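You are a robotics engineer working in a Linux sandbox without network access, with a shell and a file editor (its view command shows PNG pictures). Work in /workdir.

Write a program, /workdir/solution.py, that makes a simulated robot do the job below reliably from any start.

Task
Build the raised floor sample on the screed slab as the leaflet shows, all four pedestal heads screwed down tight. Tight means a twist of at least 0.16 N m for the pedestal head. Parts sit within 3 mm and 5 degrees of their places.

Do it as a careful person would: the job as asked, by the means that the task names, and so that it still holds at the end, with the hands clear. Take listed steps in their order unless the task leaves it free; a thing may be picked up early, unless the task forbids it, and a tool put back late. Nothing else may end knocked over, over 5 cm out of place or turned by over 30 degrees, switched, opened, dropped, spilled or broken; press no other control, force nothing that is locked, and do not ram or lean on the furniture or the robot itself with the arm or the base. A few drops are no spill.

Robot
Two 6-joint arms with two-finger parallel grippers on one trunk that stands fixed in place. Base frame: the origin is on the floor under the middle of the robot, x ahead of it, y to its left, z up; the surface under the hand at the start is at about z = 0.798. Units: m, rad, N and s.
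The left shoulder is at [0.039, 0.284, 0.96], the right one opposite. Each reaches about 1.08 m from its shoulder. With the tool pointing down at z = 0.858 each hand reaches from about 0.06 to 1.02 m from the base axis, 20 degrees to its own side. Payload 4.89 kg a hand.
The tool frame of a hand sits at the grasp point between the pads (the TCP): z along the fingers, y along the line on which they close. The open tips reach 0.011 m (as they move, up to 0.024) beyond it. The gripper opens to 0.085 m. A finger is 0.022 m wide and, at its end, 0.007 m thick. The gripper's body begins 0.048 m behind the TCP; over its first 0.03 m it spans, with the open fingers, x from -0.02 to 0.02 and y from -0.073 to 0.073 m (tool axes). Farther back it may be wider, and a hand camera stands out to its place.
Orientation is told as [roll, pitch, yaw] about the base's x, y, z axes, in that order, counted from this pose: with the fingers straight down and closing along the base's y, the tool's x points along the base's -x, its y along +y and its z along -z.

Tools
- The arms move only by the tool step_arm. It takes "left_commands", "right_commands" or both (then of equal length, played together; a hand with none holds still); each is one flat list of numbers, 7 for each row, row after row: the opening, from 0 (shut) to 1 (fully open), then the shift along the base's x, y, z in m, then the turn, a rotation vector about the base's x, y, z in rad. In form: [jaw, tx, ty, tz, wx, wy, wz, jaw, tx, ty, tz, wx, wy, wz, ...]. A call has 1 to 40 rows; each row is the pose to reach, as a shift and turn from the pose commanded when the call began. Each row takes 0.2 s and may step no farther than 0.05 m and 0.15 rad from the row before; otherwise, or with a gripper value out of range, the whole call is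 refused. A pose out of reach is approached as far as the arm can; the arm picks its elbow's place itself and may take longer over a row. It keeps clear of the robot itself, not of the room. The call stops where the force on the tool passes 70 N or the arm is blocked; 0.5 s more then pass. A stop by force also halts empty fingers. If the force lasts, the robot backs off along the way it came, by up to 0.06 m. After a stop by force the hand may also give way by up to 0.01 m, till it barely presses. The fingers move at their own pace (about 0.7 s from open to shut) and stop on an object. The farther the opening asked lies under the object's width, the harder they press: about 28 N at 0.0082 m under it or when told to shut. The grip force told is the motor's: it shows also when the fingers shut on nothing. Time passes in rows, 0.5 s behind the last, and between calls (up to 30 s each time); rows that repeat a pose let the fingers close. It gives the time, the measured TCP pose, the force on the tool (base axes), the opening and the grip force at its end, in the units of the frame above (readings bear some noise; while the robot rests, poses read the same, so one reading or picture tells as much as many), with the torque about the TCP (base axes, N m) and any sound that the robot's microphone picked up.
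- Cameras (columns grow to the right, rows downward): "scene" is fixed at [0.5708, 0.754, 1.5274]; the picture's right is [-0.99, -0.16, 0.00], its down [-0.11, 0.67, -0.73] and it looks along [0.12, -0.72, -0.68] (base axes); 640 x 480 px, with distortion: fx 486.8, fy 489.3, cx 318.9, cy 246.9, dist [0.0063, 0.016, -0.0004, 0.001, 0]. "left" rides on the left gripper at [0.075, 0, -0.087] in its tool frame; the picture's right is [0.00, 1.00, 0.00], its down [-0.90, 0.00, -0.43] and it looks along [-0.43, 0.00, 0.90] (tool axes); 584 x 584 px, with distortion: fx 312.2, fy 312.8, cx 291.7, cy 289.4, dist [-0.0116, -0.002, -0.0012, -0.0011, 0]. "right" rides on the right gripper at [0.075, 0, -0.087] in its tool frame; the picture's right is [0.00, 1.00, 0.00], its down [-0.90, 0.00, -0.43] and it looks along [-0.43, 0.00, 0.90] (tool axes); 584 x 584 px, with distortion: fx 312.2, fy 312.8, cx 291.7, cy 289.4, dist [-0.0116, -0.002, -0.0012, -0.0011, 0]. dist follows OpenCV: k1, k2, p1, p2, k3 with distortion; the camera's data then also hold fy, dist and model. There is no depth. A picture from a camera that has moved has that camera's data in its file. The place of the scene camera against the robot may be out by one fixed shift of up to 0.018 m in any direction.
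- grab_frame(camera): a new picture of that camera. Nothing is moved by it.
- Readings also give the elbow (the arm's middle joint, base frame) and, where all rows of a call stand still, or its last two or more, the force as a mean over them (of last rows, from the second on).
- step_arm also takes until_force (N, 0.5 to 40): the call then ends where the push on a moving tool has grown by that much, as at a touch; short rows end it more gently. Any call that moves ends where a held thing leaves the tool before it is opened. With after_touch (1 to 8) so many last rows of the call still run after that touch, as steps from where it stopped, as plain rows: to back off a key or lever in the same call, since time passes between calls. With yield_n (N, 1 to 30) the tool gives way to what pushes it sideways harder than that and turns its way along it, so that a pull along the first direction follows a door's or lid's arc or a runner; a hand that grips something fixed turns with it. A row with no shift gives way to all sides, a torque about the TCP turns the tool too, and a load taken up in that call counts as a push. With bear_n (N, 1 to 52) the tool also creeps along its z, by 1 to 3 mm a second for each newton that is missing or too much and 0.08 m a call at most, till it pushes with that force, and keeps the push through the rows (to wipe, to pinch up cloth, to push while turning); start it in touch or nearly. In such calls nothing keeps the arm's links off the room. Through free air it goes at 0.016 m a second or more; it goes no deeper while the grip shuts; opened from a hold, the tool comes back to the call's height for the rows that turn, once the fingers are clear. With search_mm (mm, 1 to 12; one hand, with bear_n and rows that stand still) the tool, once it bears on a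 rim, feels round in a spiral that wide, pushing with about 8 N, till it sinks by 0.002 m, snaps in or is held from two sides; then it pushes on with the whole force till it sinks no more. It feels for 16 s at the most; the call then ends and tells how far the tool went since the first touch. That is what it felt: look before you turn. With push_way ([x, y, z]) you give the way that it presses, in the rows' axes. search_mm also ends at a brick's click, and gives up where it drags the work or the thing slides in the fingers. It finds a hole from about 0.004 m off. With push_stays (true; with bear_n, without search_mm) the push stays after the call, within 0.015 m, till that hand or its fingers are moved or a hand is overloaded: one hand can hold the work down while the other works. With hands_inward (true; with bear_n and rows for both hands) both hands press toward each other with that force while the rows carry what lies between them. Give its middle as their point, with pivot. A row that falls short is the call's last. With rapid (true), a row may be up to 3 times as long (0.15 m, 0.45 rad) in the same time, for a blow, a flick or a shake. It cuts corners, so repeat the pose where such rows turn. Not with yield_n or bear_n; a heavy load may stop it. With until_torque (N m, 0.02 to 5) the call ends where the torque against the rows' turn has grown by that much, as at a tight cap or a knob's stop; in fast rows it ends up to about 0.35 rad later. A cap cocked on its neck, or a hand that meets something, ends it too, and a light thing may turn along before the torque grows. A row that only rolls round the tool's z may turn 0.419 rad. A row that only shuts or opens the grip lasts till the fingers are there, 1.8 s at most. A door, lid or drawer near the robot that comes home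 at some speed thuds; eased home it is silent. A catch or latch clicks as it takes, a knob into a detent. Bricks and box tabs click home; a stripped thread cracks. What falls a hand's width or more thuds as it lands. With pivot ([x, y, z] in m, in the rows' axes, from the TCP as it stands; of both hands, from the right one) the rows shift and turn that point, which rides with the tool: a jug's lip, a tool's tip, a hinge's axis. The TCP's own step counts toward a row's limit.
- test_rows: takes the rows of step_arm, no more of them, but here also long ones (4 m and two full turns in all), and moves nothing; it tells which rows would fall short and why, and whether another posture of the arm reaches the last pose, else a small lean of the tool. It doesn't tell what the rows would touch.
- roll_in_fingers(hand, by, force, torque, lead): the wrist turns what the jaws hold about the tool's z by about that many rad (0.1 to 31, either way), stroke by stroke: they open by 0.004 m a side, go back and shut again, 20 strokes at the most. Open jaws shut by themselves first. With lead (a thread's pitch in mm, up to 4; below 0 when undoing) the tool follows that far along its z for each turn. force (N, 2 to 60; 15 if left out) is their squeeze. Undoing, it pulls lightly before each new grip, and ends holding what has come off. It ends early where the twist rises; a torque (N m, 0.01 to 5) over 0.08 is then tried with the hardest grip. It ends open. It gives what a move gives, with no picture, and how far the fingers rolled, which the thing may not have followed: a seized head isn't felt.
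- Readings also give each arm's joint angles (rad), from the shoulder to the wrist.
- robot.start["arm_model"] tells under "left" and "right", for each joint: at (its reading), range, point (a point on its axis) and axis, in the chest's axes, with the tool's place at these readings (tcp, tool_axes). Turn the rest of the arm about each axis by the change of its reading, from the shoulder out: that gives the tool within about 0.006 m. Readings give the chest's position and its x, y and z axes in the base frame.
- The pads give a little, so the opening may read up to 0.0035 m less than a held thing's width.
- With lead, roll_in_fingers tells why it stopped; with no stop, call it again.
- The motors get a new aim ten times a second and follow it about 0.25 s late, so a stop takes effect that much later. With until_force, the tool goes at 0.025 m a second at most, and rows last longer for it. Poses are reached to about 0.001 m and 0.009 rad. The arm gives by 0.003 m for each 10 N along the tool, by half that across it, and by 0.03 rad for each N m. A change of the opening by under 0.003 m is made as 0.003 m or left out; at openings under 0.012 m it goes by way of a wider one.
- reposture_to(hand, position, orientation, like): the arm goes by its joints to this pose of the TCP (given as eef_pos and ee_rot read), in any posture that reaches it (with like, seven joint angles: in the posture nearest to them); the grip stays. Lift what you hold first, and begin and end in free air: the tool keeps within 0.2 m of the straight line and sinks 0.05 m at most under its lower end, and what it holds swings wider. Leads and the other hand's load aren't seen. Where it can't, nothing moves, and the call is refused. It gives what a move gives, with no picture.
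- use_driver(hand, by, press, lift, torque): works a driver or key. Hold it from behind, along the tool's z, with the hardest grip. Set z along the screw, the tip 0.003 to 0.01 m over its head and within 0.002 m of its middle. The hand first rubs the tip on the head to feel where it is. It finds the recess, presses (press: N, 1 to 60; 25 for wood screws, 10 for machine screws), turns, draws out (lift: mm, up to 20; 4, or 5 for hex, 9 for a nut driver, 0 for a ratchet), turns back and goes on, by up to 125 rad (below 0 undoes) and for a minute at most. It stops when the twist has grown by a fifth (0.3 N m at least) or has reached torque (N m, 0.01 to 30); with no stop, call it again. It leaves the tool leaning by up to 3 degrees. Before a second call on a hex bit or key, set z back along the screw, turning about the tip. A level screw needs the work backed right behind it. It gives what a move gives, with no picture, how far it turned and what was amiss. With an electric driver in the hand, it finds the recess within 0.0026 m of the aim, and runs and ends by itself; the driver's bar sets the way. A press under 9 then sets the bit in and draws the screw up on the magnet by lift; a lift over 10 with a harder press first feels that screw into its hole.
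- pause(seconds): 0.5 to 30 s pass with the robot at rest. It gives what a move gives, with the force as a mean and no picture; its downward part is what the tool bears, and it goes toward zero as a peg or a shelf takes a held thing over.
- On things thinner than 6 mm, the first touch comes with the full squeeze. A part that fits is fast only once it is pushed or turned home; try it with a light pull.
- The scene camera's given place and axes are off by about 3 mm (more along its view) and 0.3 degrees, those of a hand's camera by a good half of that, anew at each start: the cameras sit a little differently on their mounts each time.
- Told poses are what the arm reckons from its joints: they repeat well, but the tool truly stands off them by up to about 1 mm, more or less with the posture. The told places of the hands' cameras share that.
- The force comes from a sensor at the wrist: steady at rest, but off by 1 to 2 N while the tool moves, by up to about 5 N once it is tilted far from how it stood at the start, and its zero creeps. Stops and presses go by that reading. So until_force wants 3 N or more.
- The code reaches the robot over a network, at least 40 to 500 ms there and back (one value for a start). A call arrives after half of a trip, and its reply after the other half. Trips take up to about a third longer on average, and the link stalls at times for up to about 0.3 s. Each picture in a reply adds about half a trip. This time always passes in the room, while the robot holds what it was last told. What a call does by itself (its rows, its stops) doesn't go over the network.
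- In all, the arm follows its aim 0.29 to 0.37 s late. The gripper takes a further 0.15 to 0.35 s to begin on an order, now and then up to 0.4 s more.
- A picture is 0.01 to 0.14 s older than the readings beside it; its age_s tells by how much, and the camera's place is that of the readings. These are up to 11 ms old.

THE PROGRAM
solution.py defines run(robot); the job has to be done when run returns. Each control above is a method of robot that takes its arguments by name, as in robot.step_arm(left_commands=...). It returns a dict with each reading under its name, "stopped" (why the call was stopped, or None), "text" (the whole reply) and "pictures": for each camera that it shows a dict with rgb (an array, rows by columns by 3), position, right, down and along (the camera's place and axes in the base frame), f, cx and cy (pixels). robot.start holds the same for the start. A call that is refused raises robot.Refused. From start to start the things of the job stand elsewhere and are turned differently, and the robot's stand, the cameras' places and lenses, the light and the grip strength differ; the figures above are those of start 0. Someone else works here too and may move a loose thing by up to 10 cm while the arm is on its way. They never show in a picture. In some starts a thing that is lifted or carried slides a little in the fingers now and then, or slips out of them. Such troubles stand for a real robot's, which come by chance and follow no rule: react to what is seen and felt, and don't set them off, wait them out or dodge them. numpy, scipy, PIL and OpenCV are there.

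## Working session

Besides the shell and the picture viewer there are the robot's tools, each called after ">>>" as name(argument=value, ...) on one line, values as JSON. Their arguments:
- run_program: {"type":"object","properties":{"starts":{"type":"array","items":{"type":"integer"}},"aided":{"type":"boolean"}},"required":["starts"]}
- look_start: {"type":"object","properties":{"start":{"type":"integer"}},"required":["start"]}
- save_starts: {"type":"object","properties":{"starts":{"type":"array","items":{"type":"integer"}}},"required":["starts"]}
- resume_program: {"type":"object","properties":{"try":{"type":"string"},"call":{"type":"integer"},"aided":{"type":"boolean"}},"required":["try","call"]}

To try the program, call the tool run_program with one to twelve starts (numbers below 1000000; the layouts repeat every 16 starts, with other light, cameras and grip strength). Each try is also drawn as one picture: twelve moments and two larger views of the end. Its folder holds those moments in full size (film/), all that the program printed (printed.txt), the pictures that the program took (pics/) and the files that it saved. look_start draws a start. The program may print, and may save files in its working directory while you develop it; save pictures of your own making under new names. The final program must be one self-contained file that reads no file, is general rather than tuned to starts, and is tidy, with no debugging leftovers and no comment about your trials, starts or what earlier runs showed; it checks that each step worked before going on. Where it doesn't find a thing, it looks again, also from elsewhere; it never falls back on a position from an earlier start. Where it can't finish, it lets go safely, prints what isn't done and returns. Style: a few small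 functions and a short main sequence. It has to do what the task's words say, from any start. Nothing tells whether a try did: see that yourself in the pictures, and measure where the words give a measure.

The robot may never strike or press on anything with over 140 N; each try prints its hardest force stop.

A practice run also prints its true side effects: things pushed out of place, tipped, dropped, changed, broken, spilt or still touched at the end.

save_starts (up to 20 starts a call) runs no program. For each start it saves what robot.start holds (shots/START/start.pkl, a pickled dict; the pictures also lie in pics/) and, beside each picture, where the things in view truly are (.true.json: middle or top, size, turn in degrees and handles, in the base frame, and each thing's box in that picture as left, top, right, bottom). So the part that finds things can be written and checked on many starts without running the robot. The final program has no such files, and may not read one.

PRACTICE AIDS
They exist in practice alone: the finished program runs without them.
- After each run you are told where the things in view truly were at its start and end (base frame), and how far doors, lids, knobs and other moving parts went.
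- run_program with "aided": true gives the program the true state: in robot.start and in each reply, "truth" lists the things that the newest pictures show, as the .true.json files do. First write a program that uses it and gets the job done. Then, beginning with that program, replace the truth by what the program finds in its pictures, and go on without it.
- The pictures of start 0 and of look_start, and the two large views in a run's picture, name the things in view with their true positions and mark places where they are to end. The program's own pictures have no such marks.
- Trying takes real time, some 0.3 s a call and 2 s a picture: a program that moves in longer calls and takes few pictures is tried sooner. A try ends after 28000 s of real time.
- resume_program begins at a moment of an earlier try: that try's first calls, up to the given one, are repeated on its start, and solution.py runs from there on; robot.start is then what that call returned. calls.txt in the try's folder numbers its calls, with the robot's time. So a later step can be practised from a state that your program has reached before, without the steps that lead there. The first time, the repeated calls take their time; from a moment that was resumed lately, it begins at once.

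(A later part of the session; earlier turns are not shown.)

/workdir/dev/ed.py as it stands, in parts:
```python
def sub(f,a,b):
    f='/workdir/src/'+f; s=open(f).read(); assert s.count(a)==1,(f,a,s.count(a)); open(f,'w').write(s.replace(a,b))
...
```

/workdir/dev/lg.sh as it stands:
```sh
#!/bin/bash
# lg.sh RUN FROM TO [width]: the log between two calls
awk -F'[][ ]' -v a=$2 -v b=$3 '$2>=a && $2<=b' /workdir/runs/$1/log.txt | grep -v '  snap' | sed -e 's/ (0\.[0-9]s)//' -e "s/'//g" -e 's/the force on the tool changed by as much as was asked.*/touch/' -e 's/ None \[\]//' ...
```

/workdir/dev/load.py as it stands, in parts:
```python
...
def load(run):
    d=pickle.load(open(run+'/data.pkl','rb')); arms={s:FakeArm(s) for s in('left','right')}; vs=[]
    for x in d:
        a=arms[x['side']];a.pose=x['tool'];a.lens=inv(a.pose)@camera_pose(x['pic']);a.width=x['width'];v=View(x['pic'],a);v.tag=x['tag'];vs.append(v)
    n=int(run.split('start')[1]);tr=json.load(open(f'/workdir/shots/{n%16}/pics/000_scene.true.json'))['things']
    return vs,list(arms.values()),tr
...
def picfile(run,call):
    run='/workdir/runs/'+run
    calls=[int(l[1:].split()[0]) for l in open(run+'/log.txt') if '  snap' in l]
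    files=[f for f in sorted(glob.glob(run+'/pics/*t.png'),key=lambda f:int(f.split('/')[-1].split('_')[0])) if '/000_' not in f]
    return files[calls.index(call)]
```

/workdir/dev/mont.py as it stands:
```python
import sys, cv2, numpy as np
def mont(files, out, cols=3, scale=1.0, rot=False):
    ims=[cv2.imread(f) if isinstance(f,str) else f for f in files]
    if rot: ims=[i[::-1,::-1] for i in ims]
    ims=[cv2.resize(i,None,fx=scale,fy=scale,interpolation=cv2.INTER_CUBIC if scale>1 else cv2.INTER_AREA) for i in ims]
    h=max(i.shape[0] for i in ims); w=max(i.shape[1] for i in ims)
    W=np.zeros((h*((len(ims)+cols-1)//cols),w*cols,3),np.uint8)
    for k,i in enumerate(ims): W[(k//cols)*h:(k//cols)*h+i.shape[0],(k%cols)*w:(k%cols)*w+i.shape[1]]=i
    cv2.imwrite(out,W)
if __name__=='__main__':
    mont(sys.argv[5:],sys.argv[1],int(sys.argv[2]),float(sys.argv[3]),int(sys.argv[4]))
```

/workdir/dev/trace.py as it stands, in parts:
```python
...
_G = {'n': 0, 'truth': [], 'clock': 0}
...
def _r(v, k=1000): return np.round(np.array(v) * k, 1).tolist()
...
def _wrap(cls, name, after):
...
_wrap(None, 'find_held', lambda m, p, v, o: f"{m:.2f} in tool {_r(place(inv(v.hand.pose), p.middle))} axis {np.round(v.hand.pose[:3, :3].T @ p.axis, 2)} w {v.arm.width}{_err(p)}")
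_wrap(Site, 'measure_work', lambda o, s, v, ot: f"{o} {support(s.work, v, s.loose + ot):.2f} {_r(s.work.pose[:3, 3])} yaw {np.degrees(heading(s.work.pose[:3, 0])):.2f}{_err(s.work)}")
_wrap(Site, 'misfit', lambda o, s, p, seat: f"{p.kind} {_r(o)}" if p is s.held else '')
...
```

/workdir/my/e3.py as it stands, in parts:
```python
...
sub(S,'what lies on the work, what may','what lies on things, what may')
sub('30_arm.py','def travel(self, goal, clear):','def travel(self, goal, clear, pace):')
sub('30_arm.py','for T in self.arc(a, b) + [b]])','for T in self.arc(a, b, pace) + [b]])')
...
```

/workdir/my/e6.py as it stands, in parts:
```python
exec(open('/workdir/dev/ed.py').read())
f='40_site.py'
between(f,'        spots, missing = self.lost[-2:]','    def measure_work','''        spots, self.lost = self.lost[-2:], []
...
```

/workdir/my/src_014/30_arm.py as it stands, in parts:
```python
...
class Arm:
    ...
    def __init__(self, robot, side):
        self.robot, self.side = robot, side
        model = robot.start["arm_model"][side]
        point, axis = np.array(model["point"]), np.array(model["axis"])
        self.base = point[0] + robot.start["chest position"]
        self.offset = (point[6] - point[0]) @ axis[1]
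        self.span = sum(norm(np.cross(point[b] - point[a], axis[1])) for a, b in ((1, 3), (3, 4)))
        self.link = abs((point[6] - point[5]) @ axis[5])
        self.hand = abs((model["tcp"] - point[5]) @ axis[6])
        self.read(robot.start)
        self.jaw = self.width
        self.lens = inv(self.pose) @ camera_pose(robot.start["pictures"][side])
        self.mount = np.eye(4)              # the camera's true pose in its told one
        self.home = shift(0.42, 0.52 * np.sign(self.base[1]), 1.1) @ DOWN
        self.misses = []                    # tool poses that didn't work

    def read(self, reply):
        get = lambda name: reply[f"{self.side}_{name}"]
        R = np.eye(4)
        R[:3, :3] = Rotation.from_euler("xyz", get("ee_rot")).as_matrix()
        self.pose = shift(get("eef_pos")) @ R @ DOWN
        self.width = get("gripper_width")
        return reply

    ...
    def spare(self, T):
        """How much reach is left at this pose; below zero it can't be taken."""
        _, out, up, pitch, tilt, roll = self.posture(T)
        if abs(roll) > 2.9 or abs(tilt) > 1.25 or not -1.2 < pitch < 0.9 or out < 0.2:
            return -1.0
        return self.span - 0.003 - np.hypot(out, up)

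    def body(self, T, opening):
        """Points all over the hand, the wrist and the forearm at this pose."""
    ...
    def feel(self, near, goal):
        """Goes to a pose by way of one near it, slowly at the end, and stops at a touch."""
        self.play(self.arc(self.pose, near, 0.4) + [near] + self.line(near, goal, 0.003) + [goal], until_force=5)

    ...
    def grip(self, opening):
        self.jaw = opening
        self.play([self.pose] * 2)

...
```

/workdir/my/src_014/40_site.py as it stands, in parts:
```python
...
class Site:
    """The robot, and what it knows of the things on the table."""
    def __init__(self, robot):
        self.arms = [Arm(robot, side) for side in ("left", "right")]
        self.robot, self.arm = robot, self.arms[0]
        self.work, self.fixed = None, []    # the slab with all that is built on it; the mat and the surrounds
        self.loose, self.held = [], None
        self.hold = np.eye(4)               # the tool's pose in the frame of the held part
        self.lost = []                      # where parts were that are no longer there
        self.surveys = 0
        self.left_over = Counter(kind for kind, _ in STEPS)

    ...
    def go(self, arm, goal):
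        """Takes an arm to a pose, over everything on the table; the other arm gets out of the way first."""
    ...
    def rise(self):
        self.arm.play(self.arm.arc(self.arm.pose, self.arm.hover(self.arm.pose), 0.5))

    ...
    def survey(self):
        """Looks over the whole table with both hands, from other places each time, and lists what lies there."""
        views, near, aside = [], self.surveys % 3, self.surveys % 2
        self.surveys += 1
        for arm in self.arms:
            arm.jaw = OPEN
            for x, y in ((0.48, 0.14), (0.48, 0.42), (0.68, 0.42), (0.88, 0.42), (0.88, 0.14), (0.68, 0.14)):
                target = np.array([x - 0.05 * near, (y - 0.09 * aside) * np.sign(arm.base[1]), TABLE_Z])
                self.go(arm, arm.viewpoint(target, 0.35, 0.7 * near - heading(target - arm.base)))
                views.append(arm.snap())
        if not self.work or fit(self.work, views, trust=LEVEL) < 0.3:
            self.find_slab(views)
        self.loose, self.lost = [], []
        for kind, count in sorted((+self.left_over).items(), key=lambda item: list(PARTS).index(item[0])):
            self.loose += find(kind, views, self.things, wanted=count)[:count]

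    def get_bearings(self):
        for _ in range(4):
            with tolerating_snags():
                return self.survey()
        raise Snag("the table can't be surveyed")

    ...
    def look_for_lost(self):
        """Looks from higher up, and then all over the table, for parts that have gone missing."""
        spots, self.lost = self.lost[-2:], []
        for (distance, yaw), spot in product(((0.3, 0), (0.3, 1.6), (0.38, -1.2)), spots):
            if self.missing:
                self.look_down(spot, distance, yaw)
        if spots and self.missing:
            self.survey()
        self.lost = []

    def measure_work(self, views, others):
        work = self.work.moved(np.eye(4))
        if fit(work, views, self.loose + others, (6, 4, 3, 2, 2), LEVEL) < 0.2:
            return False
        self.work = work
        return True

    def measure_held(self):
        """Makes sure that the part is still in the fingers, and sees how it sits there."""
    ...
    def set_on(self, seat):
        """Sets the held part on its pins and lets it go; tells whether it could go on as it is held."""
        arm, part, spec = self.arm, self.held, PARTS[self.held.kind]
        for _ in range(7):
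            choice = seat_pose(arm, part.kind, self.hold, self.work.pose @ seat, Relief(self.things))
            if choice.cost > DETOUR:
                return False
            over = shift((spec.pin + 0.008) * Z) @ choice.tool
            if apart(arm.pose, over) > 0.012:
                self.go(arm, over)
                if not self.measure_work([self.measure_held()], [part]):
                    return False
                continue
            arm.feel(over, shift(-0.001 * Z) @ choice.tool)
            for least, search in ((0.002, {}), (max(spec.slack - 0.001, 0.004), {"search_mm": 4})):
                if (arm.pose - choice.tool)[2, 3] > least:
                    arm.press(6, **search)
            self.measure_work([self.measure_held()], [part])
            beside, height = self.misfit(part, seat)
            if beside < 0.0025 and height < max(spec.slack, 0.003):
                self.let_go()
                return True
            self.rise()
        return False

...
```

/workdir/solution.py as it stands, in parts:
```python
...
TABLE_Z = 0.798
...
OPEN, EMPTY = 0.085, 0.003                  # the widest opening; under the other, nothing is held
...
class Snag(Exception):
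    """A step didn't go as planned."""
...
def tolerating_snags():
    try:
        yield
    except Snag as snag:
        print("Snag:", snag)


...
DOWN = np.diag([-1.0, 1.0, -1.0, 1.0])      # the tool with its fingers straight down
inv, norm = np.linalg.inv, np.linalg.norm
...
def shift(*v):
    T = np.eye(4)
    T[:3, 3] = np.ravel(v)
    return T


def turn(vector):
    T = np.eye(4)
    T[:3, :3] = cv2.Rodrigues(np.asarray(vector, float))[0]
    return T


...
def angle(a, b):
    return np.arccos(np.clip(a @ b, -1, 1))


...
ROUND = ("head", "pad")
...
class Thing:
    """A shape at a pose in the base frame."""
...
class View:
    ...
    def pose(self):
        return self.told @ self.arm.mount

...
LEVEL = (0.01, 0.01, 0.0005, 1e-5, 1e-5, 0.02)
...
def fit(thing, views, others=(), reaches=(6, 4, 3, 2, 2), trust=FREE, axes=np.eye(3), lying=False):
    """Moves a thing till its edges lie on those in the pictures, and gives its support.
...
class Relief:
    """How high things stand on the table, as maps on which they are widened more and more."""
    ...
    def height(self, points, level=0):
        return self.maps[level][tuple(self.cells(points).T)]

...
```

View /workdir/my/m1.png

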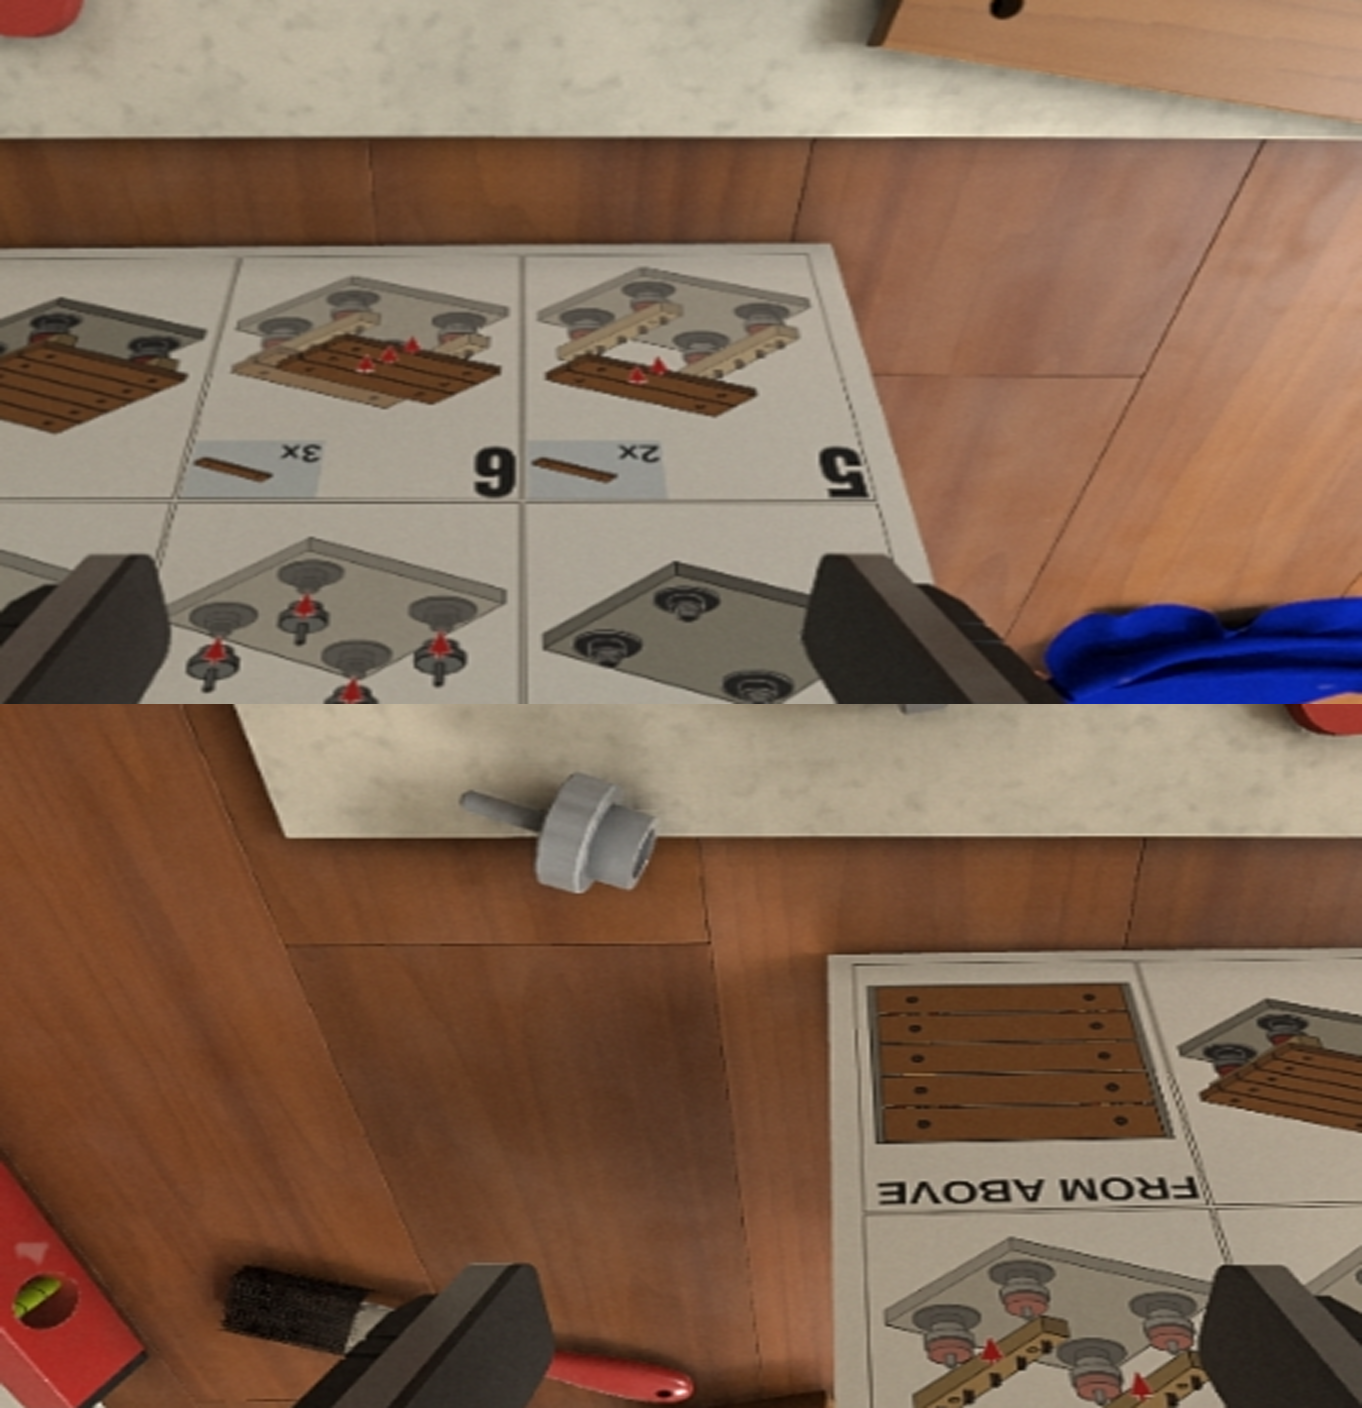

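```bash
cd /workdir; cat > my/e7.py <<'EOF'
exec(open('/workdir/dev/ed.py').read())
f='40_site.py'
sub('30_arm.py','''        self.home = shift(0.42, 0.52 * np.sign(self.base[1]), 1.1) @ DOWN
''','''        self.start = self.pose
        self.home = shift(0.42, 0.52 * np.sign(self.base[1]), 1.1) @ DOWN       # where it waits for the other
''')
sub(f,'''        with tolerating_snags():
            self.go(self.arm, self.arm.home)
''','''        for arm in sorted(self.arms, key=lambda arm: arm is not self.arm):
            arm.home = arm.start
            with tolerating_snags():
                self.go(arm, arm.home)
''')
sub(f,'''        if fit(work, views, self.loose + others, (6, 4, 3, 2, 2), LEVEL) < 0.2:
            return False
        self.work = work
        return True
''','''        self.work_seen = fit(work, views, self.loose + others, trust=LEVEL) > 0.2
        if self.work_seen:
            self.work = work
''')
sub(f,'''                if not self.measure_work([self.measure_held()], [part]):
''','''                self.measure_work([self.measure_held()], [part])
                if not self.work_seen:
''')
sub(f,'''        if spots and self.missing:
''','''        if spots and self.missing or not self.work_seen:
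''')
sub(f,'''        self.loose, self.lost = [], []
''','''        self.loose, self.lost, self.work_seen = [], [], True
''')
sub(f,'''        self.surveys = 0
''','''        self.surveys, self.work_seen = 0, False
''')
EOF
python my/e7.py; cat dev/build.sh; sed -i 's/f"{o} {support(s.work/f"{s.work_seen} {support(s.work/' dev/trace.py
cat > dev/arrange.py <<'EOF'

# ======== development only: parts are set down gently in awkward places, and forgotten
_fetch = Site.fetch
_done = Counter()
def _arranging(s, kind, seat):
    _fetch(s, kind, seat)
    rng = _G.setdefault('rng', np.random.default_rng(int(abs(s.arms[0].lens[0, 3] * 1e7 + s.work.pose[0, 3] * 1e6))))
    plan = _G.setdefault('plan', {'head': {int(rng.integers(1, 5))}, 'pad': {int(rng.integers(1, 5))}, 'batten': {1, 2}, 'board': set(rng.permutation(5)[:2] + 1)})
    n = s.left_over[kind]; arm = s.arm
    if s.held.kind != kind or n not in plan[kind] or angle(arm.pose[:3, 2], -Z) > .7: return
    plan[kind].remove(n)
    for _ in range(300):
        if kind == 'batten' and rng.random() < .995 and n == 2:
            rests = Relief(s.things).rests(kind, 3)
            P = shift(0, 0, .03) @ rests[rng.integers(len(rests))] @ turn(rng.choice([-1, 1]) * 1.0 * X); T = P @ s.hold; deep = .03
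        else:
            r = .1 if kind in ROUND else .2
            xy = s.work.pose[:2, 3] + rng.uniform(-r, r, 2)
            T = shift(*xy, 0) @ turn(rng.normal(0, .6) * Z) @ shift(-arm.pose[:3, 3]) @ arm.pose
            part = Thing(kind, T @ inv(s.hold)); rel = Relief(s.things); pts = np.vstack([part.skin, arm.body(T, arm.width + .008)])
            T = shift(((rel.height(pts) - pts[:, 2]).max() + .006) * Z) @ T; deep = .02
        if arm.spare(T) > .02 and arm.spare(shift(.06 * Z) @ T) > .01 and T[0, 3] < s.work.pose[0, 3] + .12: break
    s.go(arm, shift(.03 * Z) @ T)
    arm.feel(T, shift(-deep * Z) @ T)
    arm.grip(min(arm.width + .008, OPEN))
    s.held = None; s.lost.append(np.r_[arm.pose[:2, 3], TABLE_Z]); s.rise()
    raise Snag(f'ARRANGED {kind} at {_r(T[:3, 3])}')
Site.fetch = _arranging
_wrap(Site, 'fetch', lambda o, *a: '')
EOF
bash dev/build.sh; cat dev/arrange.py >> solution.py; python -c "import solution"; rm -f log.txt truths.pkl
```

```text
cd /workdir; cat src/*.py > solution.py; if [ "$1" != final ]; then cat dev/trace.py >> solution.py; fi; python -m py_compile solution.py && wc -l solution.py; python -m pyflakes solution.py 2>/dev/null
true
1495 solution.py
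```

>>> run_program(starts=[71,72,73,74,75,76], aided=true)

```text
start 71: the program ran to its end; ended at 2640 s after 900 calls; force stops 0; side effects: none; picture: runs/015_start71/film.png
truly, at the start (base frame, m): rubber pad middle [0.787, -0.207, 0.813], turned 112.0 degrees; rubber pad middle [0.685, -0.449, 0.804], turned 84.0 degrees; rubber pad middle [0.876, -0.201, 0.813], turned 83.0 degrees; rubber pad middle [1.022, -0.33, 0.813], turned -39.0 degrees; pegged batten middle [0.806, -0.322, 0.826], turned -78.0 degrees; pegged batten middle [0.802, -0.262, 0.826], turned -90.0 degrees; drilled floorboard middle [0.649, 0.238, 0.814], turned 105.0 degrees; drilled floorboard middle [0.756, 0.202, 0.814], turned -90.0 degrees; drilled floorboard middle [0.825, 0.202, 0.814], turned -90.0 degrees; drilled floorboard middle [0.894, 0.202, 0.814], turned -90.0 degrees; drilled floorboard middle [0.996, 0.122, 0.814], turned 90.0 degrees; pedestal head middle [0.653, -0.327, 0.829], turned -38.0 degrees; pedestal head middle [0.795, -0.415, 0.829], turned -107.0 degrees; pedestal head middle [0.938, -0.528, 0.824], turned 134.0 degrees; pedestal head middle [0.957, -0.292, 0.829], turned -174.0 degrees; screed slab middle [0.802, -0.05, 0.832], turned -90.0 degrees
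truly, at the end (base frame, m): rubber pad middle [0.864, 0.025, 0.877], turned 69.0 degrees; rubber pad middle [0.74, -0.126, 0.877], turned 84.0 degrees; rubber pad middle [0.866, -0.124, 0.877], turned 36.0 degrees; rubber pad middle [0.738, 0.024, 0.877], turned -41.0 degrees; pegged batten middle [0.813, -0.118, 0.842], turned 68.0 degrees; pegged batten middle [0.802, 0.025, 0.903], turned -90.0 degrees; drilled floorboard middle [0.648, 0.238, 0.814], turned 105.0 degrees; drilled floorboard middle [0.756, 0.202, 0.814], turned -90.0 degrees; drilled floorboard middle [0.825, 0.202, 0.814], turned -90.0 degrees; drilled floorboard middle [0.894, 0.202, 0.814], turned -90.0 degrees; drilled floorboard middle [0.996, 0.122, 0.814], turned 90.0 degrees; pedestal head middle [0.739, -0.125, 0.872], turned 47.0 degrees; pedestal head middle [0.864, 0.026, 0.872], turned 160.0 degrees; pedestal head middle [0.865, -0.124, 0.872], turned -179.0 degrees; pedestal head middle [0.738, 0.025, 0.872], turned -98.0 degrees; screed slab middle [0.802, -0.05, 0.832], turned -90.0 degrees
Snag: ARRANGED head at [753.7, 48.8, 886.8]
Snag: ARRANGED pad at [793.1, -116.9, 862.2]
Snag: ARRANGED batten at [516.5, 99.9, 843.0]
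Snag: ARRANGED batten at [836.1, -133.2, 918.0]
Snag: no batten can be found and gripped
Snag: no batten can be found and gripped
Snag: no batten can be found and gripped
Snag: no batten can be found and gripped
Snag: no batten can be found and gripped
Snag: no batten can be found and gripped
Snag: no batten can be found and gripped
Snag: no batten can be found and gripped
Snag: no batten can be found and gripped
Stopped, since the batten won't go on. Not fitted: {'batten': 1, 'board': 5}

start 72: the program ran to its end; ended at 2384 s after 804 calls; force stops 0; side effects: none; picture: runs/015_start72/film.png
truly, at the start (base frame, m): rubber pad middle [0.497, -0.227, 0.813], turned 106.0 degrees; rubber pad middle [0.735, -0.194, 0.813], turned -10.0 degrees; rubber pad middle [0.818, -0.158, 0.813], turned -123.0 degrees; rubber pad middle [0.805, -0.036, 0.813], turned -5.0 degrees; pegged batten middle [0.602, -0.006, 0.826], turned -90.0 degrees; pegged batten middle [0.624, -0.061, 0.826], turned 89.0 degrees; drilled floorboard middle [0.469, 0.464, 0.814], turned 102.0 degrees; drilled floorboard middle [0.556, 0.402, 0.814], turned -90.0 degrees; drilled floorboard middle [0.614, 0.444, 0.814], turned 93.0 degrees; drilled floorboard middle [0.697, 0.454, 0.814], turned 95.0 degrees; drilled floorboard middle [0.782, 0.488, 0.814], turned 83.0 degrees; pedestal head middle [0.759, 0.059, 0.829], turned -124.0 degrees; pedestal head middle [0.577, -0.126, 0.834], turned -90.0 degrees; pedestal head middle [0.803, -0.327, 0.82], turned 86.0 degrees; pedestal head middle [0.75, 0.15, 0.829], turned -4.0 degrees; screed slab middle [0.602, 0.15, 0.832], turned -90.0 degrees
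truly, at the end (base frame, m): rubber pad middle [0.664, 0.228, 0.877], turned 146.0 degrees; rubber pad middle [0.542, 0.076, 0.877], turned -4.0 degrees; rubber pad middle [0.539, 0.225, 0.877], turned -116.0 degrees; rubber pad middle [0.668, 0.078, 0.877], turned -33.0 degrees; pegged batten middle [0.77, 0.201, 0.82], turned 133.0 degrees; pegged batten middle [0.602, 0.227, 0.903], turned 91.0 degrees; drilled floorboard middle [0.469, 0.464, 0.814], turned 102.0 degrees; drilled floorboard middle [0.556, 0.402, 0.814], turned -90.0 degrees; drilled floorboard middle [0.614, 0.444, 0.814], turned 93.0 degrees; drilled floorboard middle [0.697, 0.454, 0.814], turned 95.0 degrees; drilled floorboard middle [0.782, 0.488, 0.814], turned 83.0 degrees; pedestal head middle [0.539, 0.225, 0.872], turned 97.0 degrees; pedestal head middle [0.665, 0.228, 0.872], turned -88.0 degrees; pedestal head middle [0.542, 0.075, 0.872], turned 42.0 degrees; pedestal head middle [0.668, 0.078, 0.872], turned -46.0 degrees; screed slab middle [0.603, 0.152, 0.832], turned -89.0 degrees
Snag: ARRANGED head at [563.3, 51.5, 866.8]
Snag: ARRANGED pad at [563.1, 172.0, 887.2]
Snag: ARRANGED batten at [639.6, -76.6, 852.2]
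Snag: the batten has slipped out
Snag: ARRANGED batten at [721.0, 242.1, 943.5]
Snag: no batten can be found and gripped
Snag: no batten can be found and gripped
Snag: no batten can be found and gripped
Snag: no batten can be found and gripped
Snag: no batten can be found and gripped
Snag: no batten can be found and gripped
Snag: no batten can be found and gripped
Snag: no batten can be found and gripped
Stopped, since the batten won't go on. Not fitted: {'batten': 1, 'board': 5}

start 73: the program ran to its end; ended at 1558 s after 492 calls; force stops 0; side effects: none; picture: runs/015_start73/film.png
truly, at the start (base frame, m): rubber pad middle [0.603, -0.279, 0.813], turned 108.0 degrees; rubber pad middle [0.679, -0.299, 0.804], turned 46.0 degrees; rubber pad middle [0.636, -0.206, 0.813], turned -138.0 degrees; rubber pad middle [0.921, -0.218, 0.813], turned -130.0 degrees; pegged batten middle [0.702, -0.056, 0.826], turned -90.0 degrees; pegged batten middle [0.702, -0.112, 0.826], turned -90.0 degrees; drilled floorboard middle [0.539, 0.172, 0.812], turned 83.0 degrees; drilled floorboard middle [0.656, 0.352, 0.814], turned -90.0 degrees; drilled floorboard middle [0.725, 0.352, 0.814], turned -90.0 degrees; drilled floorboard middle [0.794, 0.352, 0.814], turned -90.0 degrees; drilled floorboard middle [0.863, 0.352, 0.814], turned -91.0 degrees; pedestal head middle [0.739, -0.183, 0.829], turned -110.0 degrees; pedestal head middle [0.837, -0.175, 0.829], turned 43.0 degrees; pedestal head middle [0.901, -0.097, 0.829], turned 21.0 degrees; pedestal head middle [0.872, 0.052, 0.829], turned -51.0 degrees; screed slab middle [0.702, 0.1, 0.832], turned -90.0 degrees
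truly, at the end (base frame, m): rubber pad middle [0.765, 0.175, 0.877], turned 102.0 degrees; rubber pad middle [0.639, 0.025, 0.877], turned 56.0 degrees; rubber pad middle [0.764, 0.025, 0.877], turned -164.0 degrees; rubber pad middle [0.639, 0.175, 0.877], turned -133.0 degrees; pegged batten middle [0.702, 0.025, 0.903], turned 90.0 degrees; pegged batten middle [0.703, 0.175, 0.903], turned -90.0 degrees; drilled floorboard middle [0.619, 0.1, 0.915], turned 90.0 degrees; drilled floorboard middle [0.702, 0.1, 0.915], turned -90.0 degrees; drilled floorboard middle [0.786, 0.099, 0.915], turned -90.0 degrees; drilled floorboard middle [0.744, 0.1, 0.915], turned -90.0 degrees; drilled floorboard middle [0.661, 0.1, 0.915], turned -90.0 degrees; pedestal head middle [0.765, 0.175, 0.872], turned -81.0 degrees; pedestal head middle [0.639, 0.025, 0.872], turned 176.0 degrees; pedestal head middle [0.639, 0.175, 0.872], turned -111.0 degrees; pedestal head middle [0.765, 0.025, 0.872], turned -71.0 degrees; screed slab middle [0.702, 0.1, 0.832], turned -90.0 degrees
Snag: ARRANGED head at [631.6, 66.6, 877.2]
Snag: ARRANGED pad at [692.0, 160.5, 862.8]
Snag: ARRANGED batten at [416.2, 79.8, 842.8]
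Snag: ARRANGED batten at [601.6, 201.5, 956.2]
Snag: ARRANGED board at [715.2, -53.3, 952.8]
Snag: ARRANGED board at [647.7, 209.3, 958.7]
The floor sample is built.

start 74: the program ran to its end; ended at 1238 s after 456 calls; force stops 0; side effects: none; picture: runs/015_start74/film.png
truly, at the start (base frame, m): rubber pad middle [0.596, -0.36, 0.813], turned 178.0 degrees; rubber pad middle [0.847, -0.224, 0.813], turned 84.0 degrees; rubber pad middle [0.78, -0.291, 0.813], turned -2.0 degrees; rubber pad middle [0.883, -0.388, 0.811], turned 157.0 degrees; pegged batten middle [0.695, -0.193, 0.826], turned -119.0 degrees; pegged batten middle [0.907, 0.0, 0.826], turned 179.0 degrees; drilled floorboard middle [0.542, 0.244, 0.811], turned 89.0 degrees; drilled floorboard middle [0.616, 0.261, 0.814], turned -98.0 degrees; drilled floorboard middle [0.736, 0.236, 0.814], turned 90.0 degrees; drilled floorboard middle [0.794, 0.252, 0.814], turned -90.0 degrees; drilled floorboard middle [0.863, 0.252, 0.814], turned -91.0 degrees; pedestal head middle [0.552, -0.121, 0.829], turned 73.0 degrees; pedestal head middle [0.423, -0.211, 0.816], turned -15.0 degrees; pedestal head middle [0.915, -0.274, 0.829], turned 108.0 degrees; pedestal head middle [0.861, -0.156, 0.829], turned -78.0 degrees; screed slab middle [0.702, 0.0, 0.832], turned -90.0 degrees
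truly, at the end (base frame, m): rubber pad middle [0.639, -0.076, 0.877], turned 60.0 degrees; rubber pad middle [0.638, 0.074, 0.877], turned 147.0 degrees; pegged batten middle [0.701, 0.075, 0.903], turned -90.0 degrees; pegged batten middle [0.702, -0.075, 0.903], turned 90.0 degrees; drilled floorboard middle [0.743, 0.0, 0.915], turned -90.0 degrees; drilled floorboard middle [0.786, -0.001, 0.915], turned -90.0 degrees; drilled floorboard middle [0.66, 0.0, 0.915], turned 90.0 degrees; drilled floorboard middle [0.618, 0.0, 0.915], turned -90.0 degrees; drilled floorboard middle [0.702, 0.0, 0.915], turned -90.0 degrees; pedestal head middle [0.638, 0.075, 0.872], turned -74.0 degrees; screed slab middle [0.701, 0.0, 0.832], turned -90.0 degrees; cream work board middle [0.742, 0.0, 0.802], turned -90.0 degrees; spirit level middle [1.03, -0.565, 0.824], turned 0.0 degrees
Snag: ARRANGED pad at [652.2, -91.6, 930.4]
Snag: ARRANGED batten at [418.0, 59.7, 843.4]
Snag: ARRANGED batten at [742.4, -180.1, 843.9]
Snag: ARRANGED board at [550.5, -30.6, 938.4]
Snag: ARRANGED board at [707.2, -3.3, 960.2]
The floor sample is built.

start 75: the program ran to its end; ended at 3111 s after 875 calls; force stops 0; side effects: none; picture: runs/015_start75/film.png
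truly, at the start (base frame, m): rubber pad middle [0.792, -0.284, 0.813], turned 77.0 degrees; rubber pad middle [0.929, -0.322, 0.813], turned -109.0 degrees; rubber pad middle [0.922, -0.017, 0.813], turned -14.0 degrees; rubber pad middle [0.861, -0.3, 0.813], turned -116.0 degrees; pegged batten middle [0.752, -0.106, 0.826], turned -90.0 degrees; pegged batten middle [0.801, -0.165, 0.826], turned 84.0 degrees; drilled floorboard middle [0.607, 0.193, 0.814], turned -94.0 degrees; drilled floorboard middle [0.706, 0.302, 0.814], turned -90.0 degrees; drilled floorboard middle [0.775, 0.302, 0.814], turned -90.0 degrees; drilled floorboard middle [0.844, 0.302, 0.814], turned -90.0 degrees; drilled floorboard middle [0.949, 0.208, 0.814], turned -84.0 degrees; pedestal head middle [0.599, 0.049, 0.829], turned -104.0 degrees; pedestal head middle [0.959, -0.255, 0.829], turned -138.0 degrees; pedestal head middle [0.596, -0.166, 0.82], turned -168.0 degrees; pedestal head middle [0.953, -0.093, 0.829], turned -146.0 degrees; screed slab middle [0.752, 0.05, 0.832], turned -90.0 degrees
truly, at the end (base frame, m): rubber pad middle [0.814, -0.025, 0.877], turned 76.0 degrees; rubber pad middle [0.688, -0.025, 0.877], turned -99.0 degrees; rubber pad middle [0.814, 0.125, 0.877], turned -18.0 degrees; rubber pad middle [0.688, 0.125, 0.877], turned -148.0 degrees; pegged batten middle [0.525, 0.142, 0.811], turned 15.0 degrees; pegged batten middle [0.752, 0.125, 0.903], turned 90.0 degrees; drilled floorboard middle [0.597, 0.193, 0.813], turned -90.0 degrees; drilled floorboard middle [0.706, 0.302, 0.814], turned -90.0 degrees; drilled floorboard middle [0.775, 0.302, 0.814], turned -90.0 degrees; drilled floorboard middle [0.844, 0.302, 0.814], turned -90.0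 degrees; drilled floorboard middle [0.949, 0.208, 0.814], turned -84.0 degrees; pedestal head middle [0.814, -0.025, 0.872], turned -20.0 degrees; pedestal head middle [0.689, 0.125, 0.872], turned -76.0 degrees; pedestal head middle [0.688, -0.025, 0.872], turned 120.0 degrees; pedestal head middle [0.815, 0.125, 0.872], turned -50.0 degrees; screed slab middle [0.751, 0.05, 0.832], turned -90.0 degrees
Snag: ARRANGED head at [755.7, 64.3, 869.4]
Snag: ARRANGED pad at [703.0, -32.0, 933.1]
Snag: ARRANGED batten at [475.8, 98.6, 843.9]
Snag: ARRANGED batten at [588.5, 174.3, 958.1]
Snag: the fingers missed the board
Snag: no batten can be found and gripped
Snag: no batten can be found and gripped
Snag: no batten can be found and gripped
Snag: no batten can be found and gripped
Snag: no batten can be found and gripped
Snag: no batten can be found and gripped
Snag: no batten can be found and gripped
Snag: no batten can be found and gripped
Stopped, since the batten won't go on. Not fitted: {'batten': 1, 'board': 5}

start 76: the program ran to its end; ended at 1372 s after 513 calls; force stops 0; side effects: none; picture: runs/015_start76/film.png
truly, at the start (base frame, m): rubber pad middle [0.517, -0.243, 0.813], turned 0.0 degrees; rubber pad middle [0.835, -0.065, 0.813], turned 165.0 degrees; rubber pad middle [0.871, -0.289, 0.81], turned -114.0 degrees; rubber pad middle [0.774, -0.199, 0.813], turned 145.0 degrees; pegged batten middle [0.652, -0.056, 0.826], turned -90.0 degrees; pegged batten middle [0.652, -0.112, 0.826], turned -90.0 degrees; drilled floorboard middle [0.503, 0.396, 0.814], turned -112.0 degrees; drilled floorboard middle [0.606, 0.352, 0.814], turned -90.0 degrees; drilled floorboard middle [0.675, 0.352, 0.814], turned -90.0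 degrees; drilled floorboard middle [0.744, 0.352, 0.814], turned -90.0 degrees; drilled floorboard middle [0.813, 0.352, 0.814], turned -91.0 degrees; pedestal head middle [0.515, -0.18, 0.829], turned 77.0 degrees; pedestal head middle [0.815, 0.064, 0.829], turned 96.0 degrees; pedestal head middle [0.702, -0.176, 0.834], turned -90.0 degrees; pedestal head middle [0.844, -0.141, 0.829], turned -70.0 degrees; screed slab middle [0.652, 0.1, 0.832], turned -90.0 degrees
truly, at the end (base frame, m): pegged batten middle [0.652, 0.174, 0.903], turned -90.0 degrees; pegged batten middle [0.652, 0.025, 0.903], turned -90.0 degrees; drilled floorboard middle [0.736, 0.1, 0.915], turned -90.0 degrees; drilled floorboard middle [0.569, 0.101, 0.915], turned -90.0 degrees; drilled floorboard middle [0.694, 0.099, 0.915], turned -90.0 degrees; drilled floorboard middle [0.61, 0.1, 0.915], turned -90.0 degrees; drilled floorboard middle [0.652, 0.1, 0.915], turned -90.0 degrees; pedestal head middle [0.588, 0.025, 0.872], turned 42.0 degrees; pedestal head middle [0.589, 0.175, 0.872], turned -129.0 degrees; pedestal head middle [0.714, 0.025, 0.872], turned -89.0 degrees; screed slab middle [0.651, 0.1, 0.832], turned -90.0 degrees; cream work board middle [0.692, 0.1, 0.802], turned -90.0 degrees
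Snag: ARRANGED head at [694.5, 187.1, 896.1]
Snag: ARRANGED pad at [732.6, 74.4, 860.9]
Snag: the left arm didn't get there
Snag: ARRANGED batten at [728.2, -63.3, 851.8]
Snag: the board has slipped out
Snag: ARRANGED board at [692.7, 99.0, 959.7]
Snag: ARRANGED board at [569.1, 141.9, 962.8]
The floor sample is built.
```

```bash
cd /workdir; for s in 71 72 75; do grep -n "ARRANGED batten" runs/015_start$s/log.txt | cut -c1-80; done; cat > dev/tr.py <<'EOF'
import pickle,sys
f=open(f'/workdir/runs/{sys.argv[1]}/truths.pkl','rb'); name=sys.argv[2]; calls=list(map(int,sys.argv[3:]))
try:
    while 1:
        n,t=pickle.load(f)
        if calls[0]<=n<=calls[-1]: print(n,[(x['centre'],x.get('tilt'),x.get('turn')) for x in t if name in x['name']])
except EOFError: pass
EOF
cat dev/sh.py
```

```text
409:[351 t1133] SNAG in fetch ARRANGED batten at [516.5, 99.9, 843.0]
454:[383 t1201] SNAG in fetch ARRANGED batten at [836.1, -133.2, 918.0]
353:[298 t1016] SNAG in fetch ARRANGED batten at [639.6, -76.6, 852.2]
417:[345 t1123] SNAG in fetch ARRANGED batten at [721.0, 242.1, 943.5]
366:[309 t989] SNAG in fetch ARRANGED batten at [475.8, 98.6, 843.9]
410:[341 t1048] SNAG in fetch ARRANGED batten at [588.5, 174.3, 958.1]
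# sh.py RUN cols scale call...
exec(open('/workdir/dev/load.py').read())
fs=[picfile(sys.argv[1],int(c)) for c in sys.argv[4:]]; print([f.split('/')[-1] for f in fs])
mont(fs,'/workdir/my/m1.png',int(sys.argv[2]),float(sys.argv[3]),True)
```

```bash
cd /workdir; bash dev/lg.sh 015_start71 383 430 170; python dev/tr.py 015_start71 batten 384 392;  bash dev/lg.sh 015_start72 345 400 170; bash dev/lg.sh 015_start75 341 400 170
```

```text
[383 t1201] SNAG in fetch ARRANGED batten at [836.1, -133.2, 918.0]
[384 t1201] measure_work True 0.63 [801.2, -49.9, 806.8] yaw 0.42 err [-0.8, 0.1, -0.2] tilt 0/0
[384 t1201] find_seated NOTHING
[386 t1204] measure_work True 0.67 [801.1, -50.1, 806.7] yaw 0.29 err [-0.9, -0.1, -0.3] tilt 0/0
[386 t1204] find_seated NOTHING
[388 t1209] measure_work True 0.68 [801.2, -50.2, 806.7] yaw 0.30 err [-0.8, -0.2, -0.3] tilt 0/0
[388 t1209] find_seated NOTHING
[388 t1209] inspect height None
[390 t1213] look {batten: 1, board: 5} lost 0 sharp [] (44.3s)
[390 t1213] choose NONE
[416 t1288] survey slab [801.5, -50.8, 807.1] {batten: 1, board: 5} (110.9s)
[416 t1288] choose NONE
384 [([0.813, -0.118, 0.842], 90, None), ([0.802, 0.025, 0.903], 0, None)]
386 [([0.813, -0.118, 0.842], 90, None), ([0.802, 0.025, 0.903], 0, None)]
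388 [([0.813, -0.118, 0.842], 90, None), ([0.802, 0.025, 0.903], 0, None)]
390 [([0.813, -0.118, 0.842], 90, None), ([0.802, 0.025, 0.903], 0, None)]
[345 t1123] SNAG in fetch ARRANGED batten at [721.0, 242.1, 943.5]
[346 t1123] measure_work True 0.73 [603.2, 151.6, 807.2] yaw 1.02
[346 t1123] find_seated NOTHING
[348 t1127] measure_work True 0.70 [603.3, 151.9, 807.0] yaw 1.13 err [0.3, -0.1, 0.0] tilt 0/0
[348 t1127] find_seated NOTHING
[350 t1131] measure_work True 0.73 [603.2, 152.0, 807.1] yaw 1.08 err [0.2, -0.0, 0.1] tilt 0/0
[350 t1131] find_seated NOTHING
[350 t1131] inspect height None
[352 t1135] look {batten: 1, board: 5} lost 0 sharp [] (48.7s)
[352 t1135] choose NONE
[377 t1202] survey slab [603.2, 152.2, 807.5] {batten: 1, board: 5} (186.1s)
[377 t1202] choose NONE
[341 t1048] SNAG in fetch ARRANGED batten at [588.5, 174.3, 958.1]
[342 t1048] measure_work True 0.74 [752.9, 49.1, 807.0] yaw 0.32 err [1.9, -0.9, 0.0] tilt 0/0
[342 t1048] find_seated NOTHING
[344 t1051] measure_work True 0.70 [752.3, 49.3, 807.1] yaw 0.13 err [1.3, -0.7, 0.1] tilt 0/0
[344 t1051] find_seated NOTHING
[346 t1054] measure_work True 0.70 [752.2, 49.5, 807.0] yaw 0.01 err [1.2, -0.5, -0.0] tilt 0/0
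[346 t1054] find_seated NOTHING
[346 t1054] inspect height None
[349 t1063] look {batten: 1, board: 5} lost 0 sharp [] (43.1s)
[349 t1063] choose batten left cost 1.4 at [566.9, 160.2, 835.9] tilt 11 lean 5 slant -0.01 open 0.042 hold [21.2, 0.0, 29.0] 
[351 t1095] look {board: 5} lost 2 sharp [board 0.43] (9.7s)
[353 t1107] look {batten: 1, board: 4} lost 1 sharp [] (5.8s)
[355 t1114] look {batten: 1, board: 5} lost 1 sharp [] (6.1s)
[355 t1114] choose board left cost 5.6 at [596.7, 186.1, 846.2] tilt 7 lean 7 slant 0.06 open 0.055 hold [0.0, 0.0, 24.3]  (1.3s)
[357 t1124] look {batten: 1, board: 5} lost 0 sharp [batten 0.42, board 0.43] (2.7s)
[357 t1124] choose board left cost 4.7 at [598.4, 193.5, 836.7] tilt 13 lean 2 slant 0.02 open 0.055 hold [2.4, 0.0, 26.0]  err [-0.6, 0.5, 22.7] tilt 13/16 (1.1s)
[359 t1134] left {until_force: 5} [598.2, 194.9, 857.9] F [-0.3, 1.2, 5.3] w 0.0557
[362 t1139] SNAG in grasp the fingers missed the board
[363 t1139] measure_work True 0.78 [752.5, 48.1, 807.3] yaw -0.28 err [1.5, -1.9, 0.3] tilt 0/0
[363 t1139] find_seated NOTHING
[365 t1142] measure_work True 0.64 [751.9, 49.8, 808.3] yaw -0.15 err [0.9, -0.2, 1.3] tilt 0/0
[365 t1142] find_seated NOTHING
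[367 t1146] measure_work True 0.69 [752.3, 50.3, 807.3] yaw -0.02 err [1.3, 0.3, 0.3] tilt 0/0
[367 t1146] find_seated NOTHING
[367 t1146] inspect height None
[369 t1150] look {board: 5} lost 1 sharp [] (37.9s)
[371 t1183] look {board: 5} lost 1 sharp [] (28.4s)
[373 t1217] look {board: 5} lost 1 sharp [] (25.1s)
[398 t1278] survey slab [752.3, 49.8, 807.1] {board: 5} (206.9s)
[398 t1278] choose NONE
```

```bash
cd /workdir; cat > my/t.py <<'EOF'
exec(open('/workdir/dev/load.py').read())
fs=[picfile(r,c) for r,c in [('015_start71',386),('015_start71',388),('015_start71',390),('015_start72',348),('015_start72',350),('015_start72',352),('015_start75',349),('015_start75',357),('015_start75',369)]]
mont(fs,'my/m1.png',3,.8,True)
EOF
python my/t.py; python dev/tr.py 015_start72 batten 352 352; python dev/tr.py 015_start75 batten 349 369;  python dev/tr.py 015_start75 board 349 349
```

```text
352 [([0.77, 0.201, 0.82], 90, None), ([0.602, 0.227, 0.903], 0, None)]
349 [([0.568, 0.16, 0.833], 16, None), ([0.752, 0.125, 0.903], 0, None)]
351 [([0.568, 0.16, 0.833], 16, None), ([0.752, 0.125, 0.903], 0, None)]
353 [([0.568, 0.16, 0.833], 16, None), ([0.752, 0.125, 0.903], 0, None)]
355 [([0.568, 0.16, 0.833], 16, None), ([0.752, 0.125, 0.903], 0, None)]
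357 [([0.568, 0.16, 0.833], 16, None), ([0.752, 0.125, 0.903], 0, None)]
363 [([0.525, 0.142, 0.811], 90, None), ([0.752, 0.125, 0.903], 0, None)]
365 [([0.525, 0.142, 0.811], 90, None), ([0.752, 0.125, 0.903], 0, None)]
367 [([0.525, 0.142, 0.811], 90, None), ([0.752, 0.125, 0.903], 0, None)]
369 [([0.525, 0.142, 0.811], 90, None), ([0.752, 0.125, 0.903], 0, None)]
349 [([0.599, 0.193, 0.814], 16, None), ([0.706, 0.302, 0.814], 0, None), ([0.775, 0.302, 0.814], 0, None), ([0.844, 0.302, 0.814], 0, None), ([0.949, 0.208, 0.814], 0, None)]
```

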